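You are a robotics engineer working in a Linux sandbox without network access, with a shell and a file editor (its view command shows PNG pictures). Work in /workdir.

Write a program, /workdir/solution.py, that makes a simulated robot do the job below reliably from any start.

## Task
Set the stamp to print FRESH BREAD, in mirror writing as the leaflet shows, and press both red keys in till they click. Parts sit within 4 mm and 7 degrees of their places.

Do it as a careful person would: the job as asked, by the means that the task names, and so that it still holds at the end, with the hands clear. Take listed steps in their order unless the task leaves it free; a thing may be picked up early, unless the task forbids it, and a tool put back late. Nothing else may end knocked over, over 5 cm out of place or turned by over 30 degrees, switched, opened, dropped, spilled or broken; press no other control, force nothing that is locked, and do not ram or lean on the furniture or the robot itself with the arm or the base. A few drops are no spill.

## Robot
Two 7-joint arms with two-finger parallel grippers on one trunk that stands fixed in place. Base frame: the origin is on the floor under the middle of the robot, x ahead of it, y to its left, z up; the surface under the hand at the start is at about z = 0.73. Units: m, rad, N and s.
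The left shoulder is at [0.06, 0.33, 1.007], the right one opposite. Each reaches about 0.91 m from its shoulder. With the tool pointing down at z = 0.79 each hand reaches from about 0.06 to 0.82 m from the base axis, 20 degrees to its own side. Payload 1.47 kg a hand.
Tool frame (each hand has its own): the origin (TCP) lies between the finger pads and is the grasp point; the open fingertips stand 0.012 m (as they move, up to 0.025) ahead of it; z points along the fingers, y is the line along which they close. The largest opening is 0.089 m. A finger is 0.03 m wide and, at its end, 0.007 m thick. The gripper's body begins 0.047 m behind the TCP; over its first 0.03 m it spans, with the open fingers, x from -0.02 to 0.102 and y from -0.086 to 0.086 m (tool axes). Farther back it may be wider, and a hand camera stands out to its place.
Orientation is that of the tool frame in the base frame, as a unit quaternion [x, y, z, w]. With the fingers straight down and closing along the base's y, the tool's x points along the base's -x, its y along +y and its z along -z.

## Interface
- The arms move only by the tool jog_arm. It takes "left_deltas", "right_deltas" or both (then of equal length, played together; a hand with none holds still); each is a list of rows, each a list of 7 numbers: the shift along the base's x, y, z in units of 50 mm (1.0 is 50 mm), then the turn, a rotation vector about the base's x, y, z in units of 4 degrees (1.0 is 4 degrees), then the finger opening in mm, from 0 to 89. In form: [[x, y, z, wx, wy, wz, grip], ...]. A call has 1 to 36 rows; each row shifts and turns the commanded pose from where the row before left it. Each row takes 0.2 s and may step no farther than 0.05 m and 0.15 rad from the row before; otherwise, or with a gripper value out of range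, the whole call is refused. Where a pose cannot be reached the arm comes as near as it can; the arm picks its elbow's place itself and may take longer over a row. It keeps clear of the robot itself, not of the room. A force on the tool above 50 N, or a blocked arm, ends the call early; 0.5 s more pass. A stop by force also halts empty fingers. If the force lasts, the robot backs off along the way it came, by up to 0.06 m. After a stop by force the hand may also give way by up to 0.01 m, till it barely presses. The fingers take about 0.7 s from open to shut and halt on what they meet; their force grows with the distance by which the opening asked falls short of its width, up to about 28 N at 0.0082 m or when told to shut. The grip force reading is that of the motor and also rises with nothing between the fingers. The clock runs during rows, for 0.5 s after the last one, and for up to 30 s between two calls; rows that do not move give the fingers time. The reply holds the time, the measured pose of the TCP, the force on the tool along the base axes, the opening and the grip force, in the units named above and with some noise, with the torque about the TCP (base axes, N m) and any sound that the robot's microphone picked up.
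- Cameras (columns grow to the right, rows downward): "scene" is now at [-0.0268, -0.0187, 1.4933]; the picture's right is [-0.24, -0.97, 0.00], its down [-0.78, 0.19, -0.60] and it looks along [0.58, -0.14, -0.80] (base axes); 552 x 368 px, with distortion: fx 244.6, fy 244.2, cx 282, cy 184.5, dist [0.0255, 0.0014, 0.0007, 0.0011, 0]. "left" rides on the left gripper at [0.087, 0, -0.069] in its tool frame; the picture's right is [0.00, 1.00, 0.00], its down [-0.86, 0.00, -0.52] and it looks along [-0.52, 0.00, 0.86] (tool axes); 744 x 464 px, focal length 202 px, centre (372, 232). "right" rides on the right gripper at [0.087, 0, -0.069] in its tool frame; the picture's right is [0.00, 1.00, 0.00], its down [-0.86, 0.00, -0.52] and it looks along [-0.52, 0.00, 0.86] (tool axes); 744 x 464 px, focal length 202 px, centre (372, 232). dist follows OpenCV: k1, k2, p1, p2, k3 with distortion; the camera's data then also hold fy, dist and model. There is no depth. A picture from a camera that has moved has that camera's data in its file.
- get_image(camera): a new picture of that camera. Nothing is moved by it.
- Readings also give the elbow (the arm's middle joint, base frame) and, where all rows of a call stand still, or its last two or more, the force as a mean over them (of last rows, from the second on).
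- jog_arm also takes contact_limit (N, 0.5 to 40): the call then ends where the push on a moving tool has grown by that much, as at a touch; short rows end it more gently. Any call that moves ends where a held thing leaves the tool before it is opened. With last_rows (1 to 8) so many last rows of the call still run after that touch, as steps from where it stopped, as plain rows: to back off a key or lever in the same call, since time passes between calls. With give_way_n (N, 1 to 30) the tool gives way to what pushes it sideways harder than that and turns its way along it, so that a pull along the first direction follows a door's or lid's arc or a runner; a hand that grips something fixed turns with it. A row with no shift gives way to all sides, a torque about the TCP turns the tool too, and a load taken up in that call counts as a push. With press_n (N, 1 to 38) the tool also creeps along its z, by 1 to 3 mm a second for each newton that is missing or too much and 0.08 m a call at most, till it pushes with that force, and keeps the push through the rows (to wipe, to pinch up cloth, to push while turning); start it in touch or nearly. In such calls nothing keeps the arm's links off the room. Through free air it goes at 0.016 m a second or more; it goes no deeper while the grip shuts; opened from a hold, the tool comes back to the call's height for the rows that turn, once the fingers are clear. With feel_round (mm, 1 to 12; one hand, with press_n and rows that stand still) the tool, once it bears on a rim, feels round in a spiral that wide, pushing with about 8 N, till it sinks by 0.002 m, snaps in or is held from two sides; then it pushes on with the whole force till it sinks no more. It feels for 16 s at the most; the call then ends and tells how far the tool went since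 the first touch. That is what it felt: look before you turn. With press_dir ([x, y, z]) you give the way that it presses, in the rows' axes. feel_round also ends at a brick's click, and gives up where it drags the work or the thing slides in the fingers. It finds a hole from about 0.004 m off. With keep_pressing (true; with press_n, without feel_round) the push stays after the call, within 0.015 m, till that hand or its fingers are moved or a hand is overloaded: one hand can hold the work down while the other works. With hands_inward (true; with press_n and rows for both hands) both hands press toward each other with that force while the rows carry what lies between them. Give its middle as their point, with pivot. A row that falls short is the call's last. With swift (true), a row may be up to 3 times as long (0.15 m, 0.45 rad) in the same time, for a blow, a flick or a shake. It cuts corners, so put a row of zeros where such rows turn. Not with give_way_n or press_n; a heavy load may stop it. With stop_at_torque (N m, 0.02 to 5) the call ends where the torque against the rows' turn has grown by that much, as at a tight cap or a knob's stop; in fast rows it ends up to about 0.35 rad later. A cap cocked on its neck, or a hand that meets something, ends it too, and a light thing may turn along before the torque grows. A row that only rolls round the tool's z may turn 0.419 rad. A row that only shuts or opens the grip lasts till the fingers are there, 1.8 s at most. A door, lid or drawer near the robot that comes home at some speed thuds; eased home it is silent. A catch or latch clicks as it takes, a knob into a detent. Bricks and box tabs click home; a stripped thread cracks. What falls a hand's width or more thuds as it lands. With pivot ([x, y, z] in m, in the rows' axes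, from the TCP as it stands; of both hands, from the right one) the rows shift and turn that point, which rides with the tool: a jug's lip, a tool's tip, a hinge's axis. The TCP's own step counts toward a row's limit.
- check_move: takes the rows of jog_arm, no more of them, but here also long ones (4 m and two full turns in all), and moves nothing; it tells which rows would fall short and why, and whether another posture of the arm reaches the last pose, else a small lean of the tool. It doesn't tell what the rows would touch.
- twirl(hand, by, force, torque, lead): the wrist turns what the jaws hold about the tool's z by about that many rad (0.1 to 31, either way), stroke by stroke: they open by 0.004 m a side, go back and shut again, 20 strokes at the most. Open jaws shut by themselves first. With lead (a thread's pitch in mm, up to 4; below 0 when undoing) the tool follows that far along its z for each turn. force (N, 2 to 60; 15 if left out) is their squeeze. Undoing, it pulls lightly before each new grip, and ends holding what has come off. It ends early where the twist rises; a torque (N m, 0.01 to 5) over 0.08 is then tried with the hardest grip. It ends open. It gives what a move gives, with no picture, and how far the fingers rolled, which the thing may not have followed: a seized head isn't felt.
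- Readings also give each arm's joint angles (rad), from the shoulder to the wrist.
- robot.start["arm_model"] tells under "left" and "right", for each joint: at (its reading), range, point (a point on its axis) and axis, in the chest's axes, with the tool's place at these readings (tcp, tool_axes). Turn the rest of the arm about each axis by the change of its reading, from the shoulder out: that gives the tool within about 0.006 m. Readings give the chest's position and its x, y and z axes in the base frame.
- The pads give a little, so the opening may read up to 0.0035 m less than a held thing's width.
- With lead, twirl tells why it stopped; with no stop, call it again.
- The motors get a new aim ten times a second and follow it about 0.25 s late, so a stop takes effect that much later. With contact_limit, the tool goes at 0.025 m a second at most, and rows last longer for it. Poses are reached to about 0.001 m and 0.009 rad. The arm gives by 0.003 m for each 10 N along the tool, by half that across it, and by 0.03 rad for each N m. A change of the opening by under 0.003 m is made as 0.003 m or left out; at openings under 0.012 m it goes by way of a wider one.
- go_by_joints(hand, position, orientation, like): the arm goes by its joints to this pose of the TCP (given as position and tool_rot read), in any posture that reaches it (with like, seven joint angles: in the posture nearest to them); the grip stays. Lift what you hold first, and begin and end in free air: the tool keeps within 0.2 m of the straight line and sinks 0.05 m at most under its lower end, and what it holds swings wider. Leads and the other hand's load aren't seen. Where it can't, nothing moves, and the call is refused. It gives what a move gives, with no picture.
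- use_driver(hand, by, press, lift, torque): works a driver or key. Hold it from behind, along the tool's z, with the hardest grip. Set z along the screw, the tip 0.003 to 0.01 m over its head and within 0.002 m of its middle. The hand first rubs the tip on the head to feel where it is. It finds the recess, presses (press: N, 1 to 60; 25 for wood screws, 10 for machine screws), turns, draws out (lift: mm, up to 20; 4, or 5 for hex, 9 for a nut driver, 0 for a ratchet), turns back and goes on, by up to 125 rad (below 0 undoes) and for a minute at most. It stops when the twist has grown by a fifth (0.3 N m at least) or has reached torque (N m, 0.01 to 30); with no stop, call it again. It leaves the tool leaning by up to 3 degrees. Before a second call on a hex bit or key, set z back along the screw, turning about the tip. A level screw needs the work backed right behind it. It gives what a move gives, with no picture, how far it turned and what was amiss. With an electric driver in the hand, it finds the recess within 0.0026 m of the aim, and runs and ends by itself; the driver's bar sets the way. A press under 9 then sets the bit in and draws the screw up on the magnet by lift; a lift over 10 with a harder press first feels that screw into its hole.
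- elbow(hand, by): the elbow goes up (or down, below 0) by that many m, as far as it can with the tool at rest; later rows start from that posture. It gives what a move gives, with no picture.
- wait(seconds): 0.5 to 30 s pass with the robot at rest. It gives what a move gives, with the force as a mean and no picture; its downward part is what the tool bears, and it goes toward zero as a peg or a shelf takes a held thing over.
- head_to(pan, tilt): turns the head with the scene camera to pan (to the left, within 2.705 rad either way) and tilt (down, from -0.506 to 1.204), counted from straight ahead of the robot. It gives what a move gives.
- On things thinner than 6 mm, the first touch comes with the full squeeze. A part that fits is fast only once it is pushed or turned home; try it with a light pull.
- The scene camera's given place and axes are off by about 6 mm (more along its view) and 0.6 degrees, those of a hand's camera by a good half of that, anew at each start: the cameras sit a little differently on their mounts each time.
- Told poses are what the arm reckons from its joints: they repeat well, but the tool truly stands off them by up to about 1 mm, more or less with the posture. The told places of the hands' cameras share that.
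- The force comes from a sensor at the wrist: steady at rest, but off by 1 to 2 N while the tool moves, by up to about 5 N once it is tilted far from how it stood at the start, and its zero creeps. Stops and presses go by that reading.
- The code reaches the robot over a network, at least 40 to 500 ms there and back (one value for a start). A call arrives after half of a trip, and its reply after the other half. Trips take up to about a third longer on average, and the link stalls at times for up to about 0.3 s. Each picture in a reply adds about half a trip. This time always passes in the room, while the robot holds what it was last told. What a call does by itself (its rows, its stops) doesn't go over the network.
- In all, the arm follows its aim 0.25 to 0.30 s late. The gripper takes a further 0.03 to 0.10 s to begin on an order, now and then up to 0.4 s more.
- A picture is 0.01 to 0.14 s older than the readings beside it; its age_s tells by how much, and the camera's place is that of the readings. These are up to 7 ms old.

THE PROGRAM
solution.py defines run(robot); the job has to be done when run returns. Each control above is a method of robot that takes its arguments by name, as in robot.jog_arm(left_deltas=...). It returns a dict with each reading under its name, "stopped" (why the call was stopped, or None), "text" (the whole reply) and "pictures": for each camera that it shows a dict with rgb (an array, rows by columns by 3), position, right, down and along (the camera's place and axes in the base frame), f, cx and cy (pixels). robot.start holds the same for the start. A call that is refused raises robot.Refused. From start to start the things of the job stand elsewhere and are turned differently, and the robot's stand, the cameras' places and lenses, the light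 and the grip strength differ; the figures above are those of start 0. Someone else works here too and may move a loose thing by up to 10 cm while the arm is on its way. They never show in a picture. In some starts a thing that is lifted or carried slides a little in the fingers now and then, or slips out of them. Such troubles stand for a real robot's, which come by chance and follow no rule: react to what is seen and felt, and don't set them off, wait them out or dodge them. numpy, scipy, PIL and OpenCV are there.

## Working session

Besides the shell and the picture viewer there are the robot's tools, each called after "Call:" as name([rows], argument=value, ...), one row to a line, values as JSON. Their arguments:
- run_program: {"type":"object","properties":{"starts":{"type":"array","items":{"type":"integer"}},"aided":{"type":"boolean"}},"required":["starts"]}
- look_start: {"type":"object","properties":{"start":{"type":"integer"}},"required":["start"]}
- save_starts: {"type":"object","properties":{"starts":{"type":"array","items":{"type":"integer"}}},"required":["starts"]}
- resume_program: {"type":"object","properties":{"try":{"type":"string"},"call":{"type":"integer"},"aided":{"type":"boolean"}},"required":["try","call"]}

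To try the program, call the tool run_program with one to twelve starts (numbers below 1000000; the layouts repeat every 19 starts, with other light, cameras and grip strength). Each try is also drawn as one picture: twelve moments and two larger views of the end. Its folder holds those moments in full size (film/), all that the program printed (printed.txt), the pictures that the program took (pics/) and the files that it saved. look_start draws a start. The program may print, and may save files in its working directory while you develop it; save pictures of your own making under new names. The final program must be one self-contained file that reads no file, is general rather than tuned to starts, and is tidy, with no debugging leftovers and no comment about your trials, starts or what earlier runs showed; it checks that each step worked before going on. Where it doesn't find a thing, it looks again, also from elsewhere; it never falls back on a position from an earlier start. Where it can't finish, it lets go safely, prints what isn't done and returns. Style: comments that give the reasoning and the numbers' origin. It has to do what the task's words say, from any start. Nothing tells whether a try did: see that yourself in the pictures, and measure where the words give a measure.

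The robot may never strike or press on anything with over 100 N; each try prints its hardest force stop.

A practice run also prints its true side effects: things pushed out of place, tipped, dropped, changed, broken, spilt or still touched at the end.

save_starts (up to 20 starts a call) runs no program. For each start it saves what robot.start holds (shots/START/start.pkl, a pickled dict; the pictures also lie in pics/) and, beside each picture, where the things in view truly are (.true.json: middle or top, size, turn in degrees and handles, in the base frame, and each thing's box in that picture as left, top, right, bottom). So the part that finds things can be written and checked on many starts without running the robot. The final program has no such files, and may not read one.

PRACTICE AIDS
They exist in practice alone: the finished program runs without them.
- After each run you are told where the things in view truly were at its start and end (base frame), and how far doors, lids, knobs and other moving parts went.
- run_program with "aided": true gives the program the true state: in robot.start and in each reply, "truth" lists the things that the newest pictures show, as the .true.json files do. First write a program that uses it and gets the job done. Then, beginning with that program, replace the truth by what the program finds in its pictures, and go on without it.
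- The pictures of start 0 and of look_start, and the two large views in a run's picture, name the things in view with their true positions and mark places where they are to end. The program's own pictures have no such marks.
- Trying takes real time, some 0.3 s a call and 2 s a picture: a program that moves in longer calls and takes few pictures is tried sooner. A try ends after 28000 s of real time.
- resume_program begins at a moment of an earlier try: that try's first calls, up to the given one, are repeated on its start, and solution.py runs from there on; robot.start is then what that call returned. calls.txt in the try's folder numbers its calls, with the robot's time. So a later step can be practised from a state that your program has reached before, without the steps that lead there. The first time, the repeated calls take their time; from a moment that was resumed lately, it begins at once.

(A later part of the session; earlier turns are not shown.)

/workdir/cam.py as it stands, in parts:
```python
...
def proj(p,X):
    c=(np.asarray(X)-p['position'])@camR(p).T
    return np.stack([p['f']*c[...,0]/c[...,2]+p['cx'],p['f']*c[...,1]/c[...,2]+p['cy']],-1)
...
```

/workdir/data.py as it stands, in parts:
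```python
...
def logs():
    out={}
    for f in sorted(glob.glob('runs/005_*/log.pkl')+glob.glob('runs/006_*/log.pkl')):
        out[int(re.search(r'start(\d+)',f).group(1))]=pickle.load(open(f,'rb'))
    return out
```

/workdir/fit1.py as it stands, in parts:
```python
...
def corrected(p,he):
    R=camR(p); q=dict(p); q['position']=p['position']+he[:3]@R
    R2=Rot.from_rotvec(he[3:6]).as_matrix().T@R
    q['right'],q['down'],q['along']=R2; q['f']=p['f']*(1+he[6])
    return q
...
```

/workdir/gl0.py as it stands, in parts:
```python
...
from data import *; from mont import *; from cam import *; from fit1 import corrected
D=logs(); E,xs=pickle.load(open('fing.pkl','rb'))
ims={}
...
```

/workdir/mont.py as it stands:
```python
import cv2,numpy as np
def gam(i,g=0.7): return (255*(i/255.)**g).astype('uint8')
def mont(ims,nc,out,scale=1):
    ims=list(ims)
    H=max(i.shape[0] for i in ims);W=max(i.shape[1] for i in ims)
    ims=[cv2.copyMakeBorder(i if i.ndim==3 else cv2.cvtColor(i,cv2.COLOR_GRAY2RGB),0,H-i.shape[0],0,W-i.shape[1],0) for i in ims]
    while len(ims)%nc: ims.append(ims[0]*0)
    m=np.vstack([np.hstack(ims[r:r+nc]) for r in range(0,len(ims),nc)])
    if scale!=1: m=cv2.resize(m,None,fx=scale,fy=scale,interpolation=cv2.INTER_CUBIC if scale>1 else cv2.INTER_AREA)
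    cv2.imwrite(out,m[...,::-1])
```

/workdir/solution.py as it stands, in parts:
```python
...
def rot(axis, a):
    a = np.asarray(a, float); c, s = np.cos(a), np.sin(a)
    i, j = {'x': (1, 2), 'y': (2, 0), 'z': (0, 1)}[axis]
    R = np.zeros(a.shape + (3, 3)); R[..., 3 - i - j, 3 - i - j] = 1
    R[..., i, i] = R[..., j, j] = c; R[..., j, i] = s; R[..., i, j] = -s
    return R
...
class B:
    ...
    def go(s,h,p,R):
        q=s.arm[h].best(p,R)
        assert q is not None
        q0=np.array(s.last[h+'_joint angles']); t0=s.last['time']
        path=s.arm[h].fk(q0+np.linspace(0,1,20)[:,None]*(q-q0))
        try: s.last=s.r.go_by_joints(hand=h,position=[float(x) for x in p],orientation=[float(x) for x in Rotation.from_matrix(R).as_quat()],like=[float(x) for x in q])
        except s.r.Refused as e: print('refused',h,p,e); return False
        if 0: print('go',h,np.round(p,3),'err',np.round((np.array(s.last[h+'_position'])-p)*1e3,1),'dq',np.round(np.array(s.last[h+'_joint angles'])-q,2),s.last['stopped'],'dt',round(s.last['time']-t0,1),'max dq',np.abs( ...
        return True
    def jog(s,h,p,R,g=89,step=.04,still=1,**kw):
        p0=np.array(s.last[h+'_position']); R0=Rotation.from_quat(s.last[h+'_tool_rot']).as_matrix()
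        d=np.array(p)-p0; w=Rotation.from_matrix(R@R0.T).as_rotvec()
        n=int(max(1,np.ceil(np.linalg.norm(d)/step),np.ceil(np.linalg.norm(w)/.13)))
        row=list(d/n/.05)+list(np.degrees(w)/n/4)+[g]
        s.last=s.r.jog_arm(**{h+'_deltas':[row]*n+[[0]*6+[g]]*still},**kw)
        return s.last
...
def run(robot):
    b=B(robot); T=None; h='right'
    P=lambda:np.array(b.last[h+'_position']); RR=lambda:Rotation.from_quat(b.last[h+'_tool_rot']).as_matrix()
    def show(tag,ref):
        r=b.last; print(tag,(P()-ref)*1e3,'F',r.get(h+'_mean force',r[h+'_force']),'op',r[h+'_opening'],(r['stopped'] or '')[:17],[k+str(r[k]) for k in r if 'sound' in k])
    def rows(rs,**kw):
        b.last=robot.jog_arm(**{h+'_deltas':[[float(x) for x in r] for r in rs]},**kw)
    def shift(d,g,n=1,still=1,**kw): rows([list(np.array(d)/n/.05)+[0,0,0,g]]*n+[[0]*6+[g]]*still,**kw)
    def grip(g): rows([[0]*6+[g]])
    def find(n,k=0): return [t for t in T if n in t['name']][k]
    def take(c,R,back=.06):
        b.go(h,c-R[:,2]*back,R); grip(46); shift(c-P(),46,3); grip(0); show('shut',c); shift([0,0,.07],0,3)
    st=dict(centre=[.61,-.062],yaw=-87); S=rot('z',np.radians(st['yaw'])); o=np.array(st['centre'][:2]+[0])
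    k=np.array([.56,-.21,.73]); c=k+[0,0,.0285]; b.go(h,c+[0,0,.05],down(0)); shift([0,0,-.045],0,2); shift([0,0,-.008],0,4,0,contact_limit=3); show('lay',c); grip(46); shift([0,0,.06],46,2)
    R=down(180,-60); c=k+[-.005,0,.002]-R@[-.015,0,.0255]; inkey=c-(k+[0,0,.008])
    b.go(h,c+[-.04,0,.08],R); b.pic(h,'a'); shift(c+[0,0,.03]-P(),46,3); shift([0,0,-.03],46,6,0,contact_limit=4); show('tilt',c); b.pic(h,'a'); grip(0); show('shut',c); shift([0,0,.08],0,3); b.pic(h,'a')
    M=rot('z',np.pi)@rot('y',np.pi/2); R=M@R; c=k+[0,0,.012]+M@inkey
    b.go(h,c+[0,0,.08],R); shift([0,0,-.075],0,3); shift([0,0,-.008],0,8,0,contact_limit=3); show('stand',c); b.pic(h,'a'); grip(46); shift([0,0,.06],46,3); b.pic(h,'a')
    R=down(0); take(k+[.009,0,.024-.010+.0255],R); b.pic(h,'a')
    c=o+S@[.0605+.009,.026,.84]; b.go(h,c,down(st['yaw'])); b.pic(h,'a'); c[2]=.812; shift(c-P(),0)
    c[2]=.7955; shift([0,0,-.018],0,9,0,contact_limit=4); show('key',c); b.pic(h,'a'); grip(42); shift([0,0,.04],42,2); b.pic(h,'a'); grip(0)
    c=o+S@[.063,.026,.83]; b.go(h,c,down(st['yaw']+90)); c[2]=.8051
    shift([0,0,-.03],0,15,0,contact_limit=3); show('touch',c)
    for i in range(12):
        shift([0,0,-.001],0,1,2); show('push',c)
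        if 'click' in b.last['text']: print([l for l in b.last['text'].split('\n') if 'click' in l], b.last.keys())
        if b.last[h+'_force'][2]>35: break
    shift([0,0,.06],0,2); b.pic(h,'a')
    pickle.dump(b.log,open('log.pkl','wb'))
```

Call:
resume_program(try="008_start0", call=60, aided=true)

```text
start 0: the program ran to its end; ended at 172 s after 51 calls; force stops 0; side effects: none; picture: runs/009_start0/film.png
truly, at the start (base frame, m): word stamp middle [0.609, -0.062, 0.749], turned -87.0 degrees; letter h block middle [0.692, -0.378, 0.744], turned 71.0 degrees; letter s block middle [0.668, -0.225, 0.744], turned 133.0 degrees; letter e block middle [0.63, -0.398, 0.744], turned 166.0 degrees; letter r block middle [0.506, -0.048, 0.744], turned -49.0 degrees; letter f block middle [0.735, 0.129, 0.744], turned -127.0 degrees; letter d block middle [0.587, -0.235, 0.744], turned -158.0 degrees; letter a block middle [0.589, -0.471, 0.744], turned -41.0 degrees; letter e block middle [0.718, -0.004, 0.744], turned -158.0 degrees; letter r block middle [0.4, 0.009, 0.744], turned 153.0 degrees; letter b block middle [0.73, -0.055, 0.744], turned 71.0 degrees; red lock key middle [0.407, -0.333, 0.738], turned 175.0 degrees; red lock key middle [0.544, 0.076, 0.738], turned -150.0 degrees; letter n block middle [0.555, -0.302, 0.744], turned -1.0 degrees; letter p block middle [0.555, 0.184, 0.744], turned -84.0 degrees
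truly, at the end (base frame, m): word stamp middle [0.609, -0.06, 0.749], turned -87.0 degrees; letter h block middle [0.632, -0.002, 0.77], turned -87.0 degrees; letter s block middle [0.633, -0.026, 0.77], turned -87.0 degrees; letter e block middle [0.634, -0.05, 0.77], turned -87.0 degrees; letter r block middle [0.506, -0.048, 0.744], turned -49.0 degrees; letter f block middle [0.735, 0.129, 0.744], turned -127.0 degrees; letter d block middle [0.635, -0.074, 0.77], turned -87.0 degrees; letter a block middle [0.637, -0.098, 0.77], turned -87.0 degrees; letter e block middle [0.718, -0.004, 0.744], turned -158.0 degrees; letter r block middle [0.4, 0.009, 0.744], turned 153.0 degrees; letter b block middle [0.73, -0.055, 0.744], turned 71.0 degrees; red lock key middle [0.56, -0.211, 0.738], turned 0.0 degrees; red lock key middle [0.544, 0.076, 0.738], turned -150.0 degrees; letter n block middle [0.555, -0.302, 0.744], turned -1.0 degrees; leaflet middle [0.887, -0.022, 0.863], turned -87.0 degrees; letter p block middle [0.555, 0.184, 0.744], turned -84.0 degrees
lay [-0.2 -0.3  0.1] F [-0.1, 0.3, -0.1] op 0.0289 stopped in row 4  []
tilt [-0.12  0.6  -0.24] F [0.2, 0.7, -0.5] op 0.0459  []
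shut [-0.22  0.4  -0.54] F [0.47, 0.79, 0.15] op 0.0289  []
refused right [ 0.54 -0.21  0.84] it found no way there; nothing moved
stand [ 0.04  0.1  -4.38] F [0.4, 0.9, 0.1] op 0.0289 stopped in row 8  []
shut [-0.   0.   0.6] F [-0.21, 0.02, 0.61] op 0.0  []
key [-0.2   0.14 -1.6 ] F [-0.1, 0.2, -0.3] op 0.0  []
touch [-0.06  0.25 -5.  ] F [0.1, 0.5, -0.4] op 0.0  []
push [-0.16  0.25 -6.1 ] F [0.06, 0.28, -0.35] op 0.0  []
push [-0.16  0.35 -7.2 ] F [0.14, 0.21, -0.39] op 0.0  []
push [-0.26  0.35 -7.7 ] F [0.24, 0.22, -0.48] op 0.0  []
push [ 0.04  0.45 -8.7 ] F [-0.07, 0.35, -0.51] op 0.0  []
push [-0.26  0.35 -9.9 ] F [-0.13, 0.36, -0.52] op 0.0  []
push [  0.14   0.45 -10.8 ] F [-0.19, 0.34, -0.4] op 0.0  []
push [ -0.06   0.45 -11.7 ] F [0.05, 0.29, -0.35] op 0.0  []
push [ -0.36   0.45 -12.9 ] F [0.02, 0.17, -0.45] op 0.0  []
push [ -0.36   0.05 -13.3 ] F [-0.36, 0.34, 1.28] op 0.0  []
push [ -0.26   0.05 -13.4 ] F [-1.17, -0.22, 3.63] op 0.0  []
push [ -0.26   0.15 -13.4 ] F [-2.19, -0.61, 5.26] op 0.0  []
push [ -0.16   0.15 -13.4 ] F [-2.98, -0.87, 6.89] op 0.0  []
```

```bash
cd /workdir; python3 - <<'E'
s=open('solution.py').read()
s=s.replace("M=rot('z',np.pi)@rot('y',np.pi/2)","M=rot('y',np.pi/2)").replace("b.go(h,c+[0,0,.08],R); shift([0,0,-.075]","b.jog(h,c+[0,0,.08],R,0); shift([0,0,-.075]")
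s=s.replace("except s.r.Refused as e: print('refused',h,p,e); return False","except s.r.Refused as e: raise")
open('solution.py','w').write(s)
E
```

```text
(no output)
```

Call:
resume_program(try="008_start0", call=60, aided=true)

```text
start 0: the program ran to its end; ended at 176 s after 51 calls; force stops 0; side effects: none; picture: runs/010_start0/film.png
truly, at the start (base frame, m): word stamp middle [0.609, -0.062, 0.749], turned -87.0 degrees; letter h block middle [0.692, -0.378, 0.744], turned 71.0 degrees; letter s block middle [0.668, -0.225, 0.744], turned 133.0 degrees; letter e block middle [0.63, -0.398, 0.744], turned 166.0 degrees; letter r block middle [0.506, -0.048, 0.744], turned -49.0 degrees; letter f block middle [0.735, 0.129, 0.744], turned -127.0 degrees; letter d block middle [0.587, -0.235, 0.744], turned -158.0 degrees; letter a block middle [0.589, -0.471, 0.744], turned -41.0 degrees; letter e block middle [0.718, -0.004, 0.744], turned -158.0 degrees; letter r block middle [0.4, 0.009, 0.744], turned 153.0 degrees; letter b block middle [0.73, -0.055, 0.744], turned 71.0 degrees; red lock key middle [0.407, -0.333, 0.738], turned 175.0 degrees; red lock key middle [0.544, 0.076, 0.738], turned -150.0 degrees; letter n block middle [0.555, -0.302, 0.744], turned -1.0 degrees; letter p block middle [0.555, 0.184, 0.744], turned -84.0 degrees
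truly, at the end (base frame, m): word stamp middle [0.61, -0.062, 0.749], turned -87.0 degrees; letter h block middle [0.633, -0.004, 0.77], turned -87.0 degrees; letter s block middle [0.634, -0.028, 0.77], turned -87.0 degrees; letter e block middle [0.635, -0.052, 0.77], turned -87.0 degrees; letter r block middle [0.506, -0.048, 0.744], turned -49.0 degrees; letter f block middle [0.735, 0.129, 0.744], turned -127.0 degrees; letter d block middle [0.637, -0.076, 0.77], turned -87.0 degrees; letter a block middle [0.638, -0.1, 0.77], turned -87.0 degrees; letter e block middle [0.718, -0.004, 0.744], turned -158.0 degrees; letter r block middle [0.4, 0.009, 0.744], turned 153.0 degrees; letter b block middle [0.73, -0.055, 0.744], turned 71.0 degrees; red lock key middle [0.639, -0.121, 0.768], turned -87.0 degrees; red lock key middle [0.544, 0.076, 0.738], turned -150.0 degrees; letter n block middle [0.555, -0.302, 0.744], turned -1.0 degrees; leaflet middle [0.887, -0.022, 0.863], turned -87.0 degrees; letter p block middle [0.555, 0.184, 0.744], turned -84.0 degrees
lay [-0.2  0.1  0.1] F [0.0, 0.1, 0.1] op 0.0289 stopped in row 4  []
tilt [-0.02 -0.7   0.46] F [0.2, 0.7, -0.2] op 0.0459  []
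shut [-0.22 -1.    0.26] F [0.49, 0.75, 0.26] op 0.0289  []
stand [ 1.26  0.7  -0.28] F [-0.3, -0.3, -0.2] op 0.0289 stopped in row 8  []
shut [ 0.2  0.1 -0.5] F [-0.07, 0.27, -0.12] op 0.0292  []
key [0.4  0.54 0.4 ] F [-1.2, 0.8, 2.7] op 0.0289  []
touch [0.64 0.35 0.4 ] F [0.1, 0.0, 0.0] op 0.0 stopped in row 15 []
push [-0.16  0.55  0.5 ] F [0.5, 0.02, 1.63] op 0.0  []
push [-0.16  0.35  0.4 ] F [0.08, 0.48, 3.55] op 0.0  []
push [0.24 0.65 0.3 ] F [-0.92, -0.35, 5.24] op 0.0  []
push [0.44 0.45 0.3 ] F [-0.94, 0.32, 6.33] op 0.0  []
push [0.44 0.45 0.2 ] F [-0.38, 0.05, 7.36] op 0.0  []
push [ 0.34  0.35 -1.  ] F [-0.99, 0.0, 7.89] op 0.0  []
push [ 0.44  0.35 -1.  ] F [-4.21, -1.32, 10.33] op 0.0  []
push [ 0.54  0.45 -1.  ] F [-5.17, -1.72, 11.8] op 0.0  []
push [ 0.64  0.35 -1.  ] F [-5.15, -0.98, 12.94] op 0.0  []
push [ 0.74  0.45 -1.  ] F [-3.92, -0.93, 13.65] op 0.0  []
push [ 0.84  0.45 -1.  ] F [-4.51, -1.21, 15.09] op 0.0  []
push [ 0.84  0.55 -0.9 ] F [-5.43, -1.53, 16.77] op 0.0  []
```

```bash
cd /workdir; ls runs/010_start0 runs/010_start0/film | head -40; tail -32 runs/010_start0/calls.txt | cut -c1-160; cat > /tmp/a.py <<'E'
import sys,pickle; sys.path.insert(0,'/workdir')
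from mont import *
L=pickle.load(open('runs/010_start0/log.pkl','rb'))
for l in L: print([k for k in l[2] if not k.startswith(('left','right','chest'))], l[2]['text'].split('\n')[-1][:100])
mont([gam(l[1]['rgb'])[140:400,222:522] for l in L],5,'v/a.png')
E
python3 /tmp/a.py
```

```text
runs/010_start0:
calls.txt
film
film.png
log.pkl
pics
printed.txt
solution.py

runs/010_start0/film:
00_98s.png
01_104s.png
02_113s.png
03_120s.png
04_128s.png
05_135s.png
06_135s.png
07_144s.png
08_152s.png
09_161s.png
10_170s.png
11_176s.png
80 131.3 s get_image
81 135.4 s go_by_joints
82 136.3 s jog_arm
83 137.8 s jog_arm
84 139.4 s jog_arm
85 140.9 s jog_arm
86 141.1 s get_image
87 143.9 s go_by_joints
88 144.1 s get_image
89 145.3 s jog_arm
90 147.8 s jog_arm
91 148.0 s get_image
92 149.2 s jog_arm
93 150.5 s jog_arm
94 150.7 s get_image
95 152.0 s jog_arm
96 154.7 s go_by_joints
97 158.3 s jog_arm
98 159.7 s jog_arm
99 161.0 s jog_arm
100 162.3 s jog_arm
101 163.6 s jog_arm
102 164.9 s jog_arm
103 166.2 s jog_arm
104 167.5 s jog_arm
105 168.8 s jog_arm
106 170.1 s jog_arm
107 171.3 s jog_arm
108 172.7 s jog_arm
109 174.0 s jog_arm
110 175.3 s jog_arm
111 175.5 s get_image
['stopped', 'text', 'time', 'head pan, tilt', 'truth'] head pan, tilt: [-0.243, 0.929]
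['stopped', 'text', 'time', 'head pan, tilt', 'truth'] head pan, tilt: [-0.243, 0.929]
['stopped', 'text', 'time', 'head pan, tilt', 'truth'] head pan, tilt: [-0.243, 0.929]
['stopped', 'text', 'time', 'head pan, tilt', 'stopped in row 8 (right hand)', 'truth'] stopped in row 8 (right hand): the force on the tool changed by as much as was asked; the commanded 
['stopped', 'text', 'time', 'head pan, tilt', 'truth'] head pan, tilt: [-0.243, 0.929]
['stopped', 'text', 'time', 'head pan, tilt', 'truth'] head pan, tilt: [-0.243, 0.929]
['stopped', 'text', 'time', 'head pan, tilt', 'truth'] head pan, tilt: [-0.243, 0.929]
['stopped', 'text', 'time', 'head pan, tilt', 'truth'] head pan, tilt: [-0.243, 0.929]
['stopped', 'text', 'time', 'head pan, tilt', 'truth'] head pan, tilt: [-0.243, 0.929]
['stopped', 'text', 'time', 'head pan, tilt', 'truth'] head pan, tilt: [-0.243, 0.929]
```

View /workdir/v/a.png

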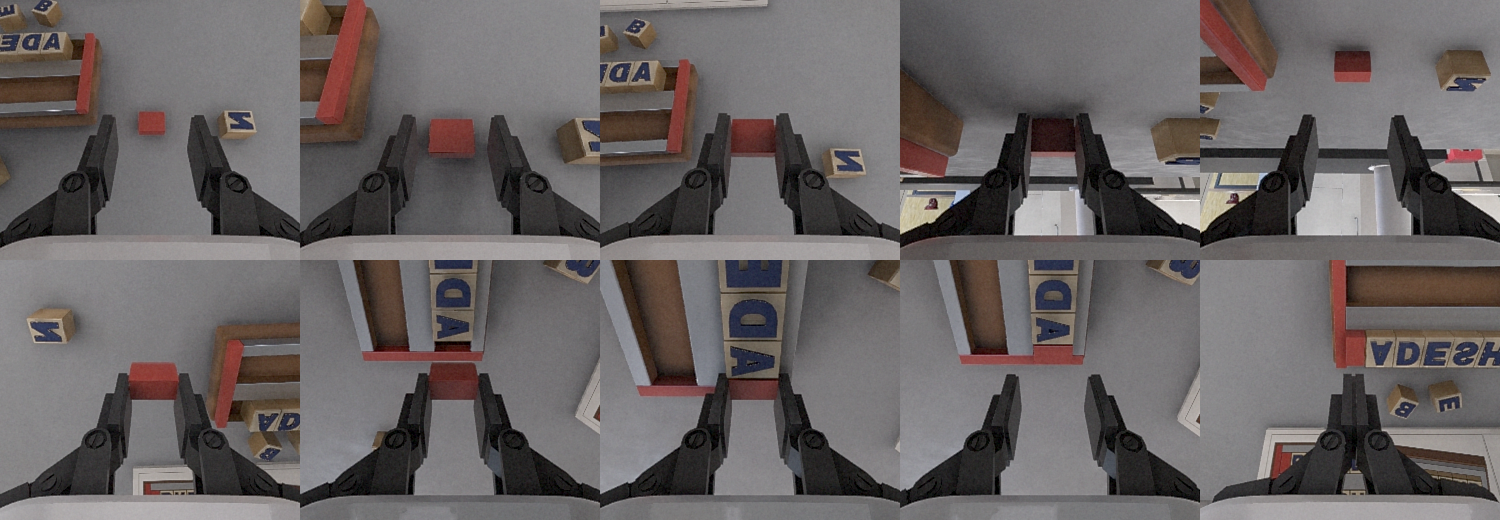

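```bash
cd /workdir; cat > solution.py <<'E'
import numpy as np
def run(robot):
    h='right'
    def show(tag,r):
        extra=[l for l in r['text'].split('\n') if not l.startswith(('left','right','chest','head','time'))]
        print(tag,r[h+'_position'],r.get(h+'_mean force',r[h+'_force']),r[h+'_moment'],extra)
    show('start',robot.start)
    for i in range(16):
        r=robot.jog_arm(right_deltas=[[0,0,-.03,0,0,0,0]]+[[0]*7]*2); show(i,r)
        if r[h+'_force'][2]>36: break
    show('up',robot.jog_arm(right_deltas=[[0,0,.5,0,0,0,0]]*2))
    show('again',robot.jog_arm(right_deltas=[[0,0,-.04,0,0,0,0]]*25,contact_limit=3))
E
```

```text
(no output)
```

Call:
resume_program(try="010_start0", call=97, aided=true)

```text
start 0: the program ran to its end; ended at 185 s after 18 calls; force stops 0; side effects: ws key is still touched; picture: runs/011_start0/film.png
truly, at the start (base frame, m): word stamp middle [0.609, -0.062, 0.749], turned -87.0 degrees; letter h block middle [0.692, -0.378, 0.744], turned 71.0 degrees; letter s block middle [0.668, -0.225, 0.744], turned 133.0 degrees; letter e block middle [0.63, -0.398, 0.744], turned 166.0 degrees; letter r block middle [0.506, -0.048, 0.744], turned -49.0 degrees; letter f block middle [0.735, 0.129, 0.744], turned -127.0 degrees; letter d block middle [0.587, -0.235, 0.744], turned -158.0 degrees; letter a block middle [0.589, -0.471, 0.744], turned -41.0 degrees; letter e block middle [0.718, -0.004, 0.744], turned -158.0 degrees; letter r block middle [0.4, 0.009, 0.744], turned 153.0 degrees; letter b block middle [0.73, -0.055, 0.744], turned 71.0 degrees; red lock key middle [0.407, -0.333, 0.738], turned 175.0 degrees; red lock key middle [0.544, 0.076, 0.738], turned -150.0 degrees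; letter n block middle [0.555, -0.302, 0.744], turned -1.0 degrees; letter p block middle [0.555, 0.184, 0.744], turned -84.0 degrees
truly, at the end (base frame, m): word stamp middle [0.611, -0.062, 0.749], turned -87.0 degrees; letter h block middle [0.633, -0.004, 0.77], turned -87.0 degrees; letter s block middle [0.635, -0.028, 0.77], turned -87.0 degrees; letter e block middle [0.636, -0.052, 0.77], turned -86.0 degrees; letter r block middle [0.506, -0.048, 0.744], turned -49.0 degrees; letter f block middle [0.735, 0.129, 0.744], turned -127.0 degrees; letter d block middle [0.638, -0.076, 0.77], turned -86.0 degrees; letter a block middle [0.639, -0.1, 0.77], turned -86.0 degrees; letter e block middle [0.718, -0.004, 0.744], turned -158.0 degrees; letter r block middle [0.4, 0.009, 0.744], turned 153.0 degrees; letter b block middle [0.73, -0.055, 0.744], turned 71.0 degrees; red lock key middle [0.641, -0.121, 0.768], turned -86.0 degrees; red lock key middle [0.544, 0.076, 0.738], turned -150.0 degrees; letter n block middle [0.555, -0.302, 0.744], turned -1.0 degrees; leaflet middle [0.887, -0.022, 0.863], turned -87.0 degrees; letter p block middle [0.555, 0.184, 0.744], turned -84.0 degrees
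start [0.6398, -0.1234, 0.8054] [0.1, 0.0, 0.0] [-0.03, 0.03, 0.0] ["stopped in row 15 (right hand): the force on the tool changed by as much as was asked; the commanded pose now lies on the row's line, as far along as the tool got"]
0 [0.6396, -0.123, 0.8052] [-0.3, -0.14, 2.57] [-0.06, 0.05, 0.0] []
1 [0.6399, -0.1231, 0.8052] [-0.89, 0.2, 4.3] [-0.04, 0.06, 0.0] []
2 [0.6398, -0.1232, 0.8051] [-0.19, 0.14, 5.26] [-0.06, 0.01, 0.0] []
3 [0.6399, -0.1232, 0.805] [-1.27, -0.27, 8.0] [-0.08, 0.08, 0.0] []
4 [0.6398, -0.1231, 0.8041] [-2.4, -0.73, 8.78] [-0.09, 0.12, 0.01] ['heard: snap']
5 [0.6399, -0.123, 0.8041] [-5.33, -1.24, 12.28] [-0.09, 0.2, 0.01] []
6 [0.6399, -0.123, 0.8041] [-4.18, -1.38, 13.12] [-0.12, 0.22, 0.01] []
7 [0.6401, -0.123, 0.8041] [-5.83, -2.0, 16.13] [-0.13, 0.24, 0.02] []
8 [0.6402, -0.1229, 0.8041] [-6.72, -2.31, 17.83] [-0.15, 0.26, 0.0] []
9 [0.6403, -0.1231, 0.804] [-8.36, -2.91, 20.92] [-0.15, 0.33, 0.01] []
10 [0.6406, -0.123, 0.804] [-9.26, -3.26, 22.6] [-0.14, 0.36, 0.03] []
11 [0.6408, -0.123, 0.804] [-11.14, -3.99, 25.84] [-0.19, 0.4, 0.04] []
12 [0.6411, -0.1226, 0.8041] [-9.95, -4.06, 26.67] [-0.2, 0.46, 0.03] []
13 [0.6414, -0.1225, 0.8041] [-11.51, -4.59, 29.67] [-0.19, 0.47, 0.01] []
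14 [0.6416, -0.1224, 0.8041] [-11.58, -3.81, 30.97] [-0.19, 0.5, 0.05] []
15 [0.6419, -0.1224, 0.8042] [-13.32, -4.35, 33.99] [-0.22, 0.56, 0.04] []
up [0.6388, -0.1237, 0.8306] [0.0, 0.5, -0.4] [-0.1, 0.01, 0.0] []
again [0.6389, -0.1233, 0.8043] [0.0, 0.2, -0.1] [-0.07, 0.0, 0.0] ["stopped in row 15 (right hand): the force on the tool changed by as much as was asked; the commanded pose now lies on the row's line, as far along as the tool got"]
```

```bash
cd /workdir; cat > /tmp/a.py <<'E'
import json,glob,pickle,numpy as np
for s in range(19):
    st=pickle.load(open(f'shots/{s}/start.pkl','rb'))
    T={}
    for f in glob.glob(f'shots/{s}/**/*.true.json',recursive=True):
        j=json.load(open(f)); j=j if isinstance(j,list) else j.get('things',j)
        for t in j: T[(t['name'],tuple(t['centre']))]=t
    print(s,st['chest position'],len(T),[(t['name'],t['centre'],t['size'],t['yaw']) for t in T.values() if not any(k in t['name'] for k in('letter','key','stamp'))])
E
python3 /tmp/a.py | cut -c1-250; grep -ho "leaflet middle[^;]*" -r runs/*/printed.txt | head -3; python3 -c "
import pickle
L=pickle.load(open('/workdir/runs/010_start0/log.pkl','rb'))
print([t for l in L for t in l[2]['truth'] if 'leaf' in t['name']][:1])"
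cat > /tmp/b.py <<'E'
import sys; sys.path.insert(0,'/workdir')
from mont import *; import pickle
mont([gam(pickle.load(open(f'/workdir/shots/{s}/start.pkl','rb'))['pictures']['scene']['rgb'])[20:260,60:552] for s in range(19)],4,'/workdir/v/a.png')
E
python3 /tmp/b.py
```

```text
0 [-0.0, -0.0, 1.0071] 15 []
1 [-0.0001, -0.0001, 1.0072] 15 []
2 [0.0001, 0.0001, 1.0069] 15 []
3 [0.0001, 0.0001, 1.007] 15 []
4 [-0.0002, 0.0, 1.0069] 16 [('brass bearing', [0.595, -0.445, 0.742], [0.026, 0.032, 0.024], -85.0), ('blue bearing', [0.67, -0.445, 0.747], [0.026, 0.032, 0.034], -94.0)]
5 [-0.0001, 0.0001, 1.007] 15 []
6 [-0.0001, 0.0001, 1.0071] 15 []
7 [-0.0, -0.0001, 1.007] 15 []
8 [-0.0001, -0.0001, 1.007] 15 []
9 [0.0001, -0.0001, 1.0068] 16 [('brass bearing', [0.545, -0.445, 0.742], [0.026, 0.032, 0.024], -85.0)]
10 [0.0, -0.0, 1.007] 16 [('brass bearing', [0.545, -0.395, 0.742], [0.026, 0.032, 0.024], -85.0)]
11 [0.0, 0.0, 1.007] 15 []
12 [0.0, -0.0001, 1.0071] 16 [('brass bearing', [0.545, -0.495, 0.742], [0.026, 0.032, 0.024], -85.0)]
13 [-0.0001, -0.0002, 1.0069] 16 [('brass bearing', [0.595, -0.545, 0.742], [0.026, 0.032, 0.024], -85.0)]
14 [0.0001, 0.0001, 1.0069] 15 []
15 [0.0003, -0.0, 1.0069] 16 [('brass bearing', [0.545, -0.545, 0.742], [0.026, 0.032, 0.024], -85.0)]
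16 [0.0001, -0.0001, 1.007] 16 [('brass bearing', [0.545, -0.445, 0.742], [0.026, 0.032, 0.024], -85.0), ('blue bearing', [0.62, -0.445, 0.747], [0.026, 0.032, 0.034], -94.0)]
17 [-0.0002, 0.0001, 1.0071] 16 [('brass bearing', [0.545, -0.345, 0.742], [0.026, 0.032, 0.024], -85.0), ('blue bearing', [0.62, -0.345, 0.747], [0.026, 0.032, 0.034], -94.0)]
18 [0.0, -0.0001, 1.0069] 15 []
[{'name': 'leaflet', 'centre': [0.887, -0.022, 0.863], 'size': [0.42, 0.193, 0.265], 'yaw': -87.0, 'tilt': 0, 'foot_top_z': [0.73, 0.995]}]
```

View /workdir/v/a.png

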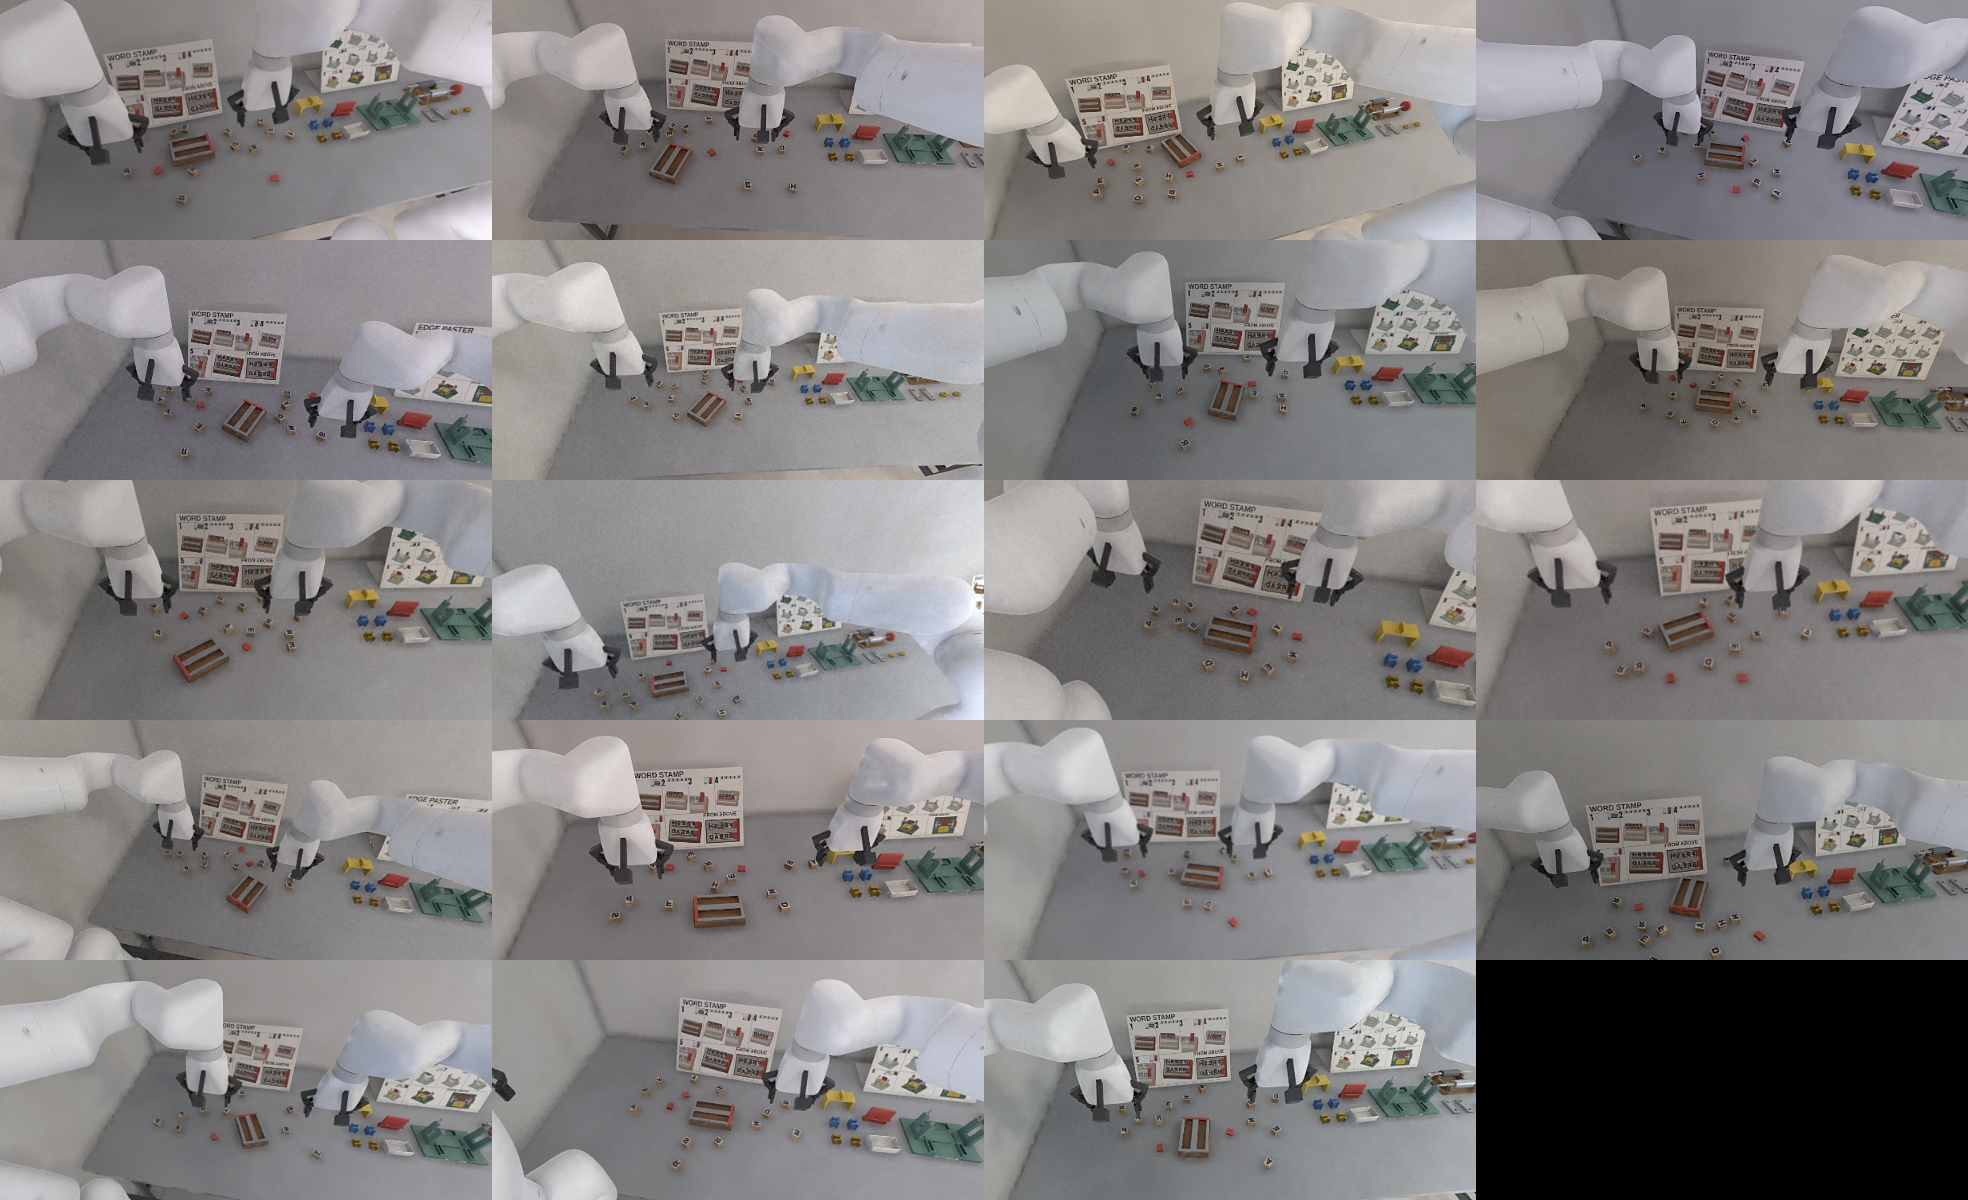

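```bash
cd /workdir; cat > /tmp/a.py <<'E'
import sys,pickle; sys.path.insert(0,'/workdir')
from mont import *; from cam import *; from fit1 import corrected; from data import *
D=logs(); E,xs=pickle.load(open('fing.pkl','rb'))
tc=dict(position=np.array([.08668,0,-.0694]),right=np.array([0,1.,0]),down=np.array([-.85592,0,-.51711]),along=np.array([-.51711,0,.85592]),f=201.7,cx=372.,cy=232.)
ims=[]
for k in [(0,'right'),(5,'left'),(13,'left'),(8,'right')]:
    g=np.max([l[1]['rgb'] for l in D[k[0]][0] if l[0]==k[1] and l[3]=='survey'],0)
    q=corrected(tc,np.r_[xs[k][:6],0]); Z=3
    im=cv2.resize(gam(g,.6)[230:464,70:380],None,fx=Z,fy=Z,interpolation=cv2.INTER_CUBIC)
    for i,e in enumerate(E):
        a,b=(proj(q,e)-[70,230])*Z
        cv2.arrowedLine(im,tuple(a.astype(int)),tuple(b.astype(int)),(255,0,0),1); cv2.putText(im,str(i),tuple(((a+b)/2).astype(int)),0,.5,(0,255,0))
    for x,z,c in ((.0375,-.077,(0,0,255)),(.02,-.047,(255,255,0))):
        a,b=(proj(q,np.array([[x,-.05,z],[x,0,z]]))-[70,230])*Z; cv2.line(im,tuple(a.astype(int)),tuple(b.astype(int)),c,1)
    ims.append(im)
mont(ims,2,'v/a.png')
E
python3 /tmp/a.py
```

```text
(no output)
```

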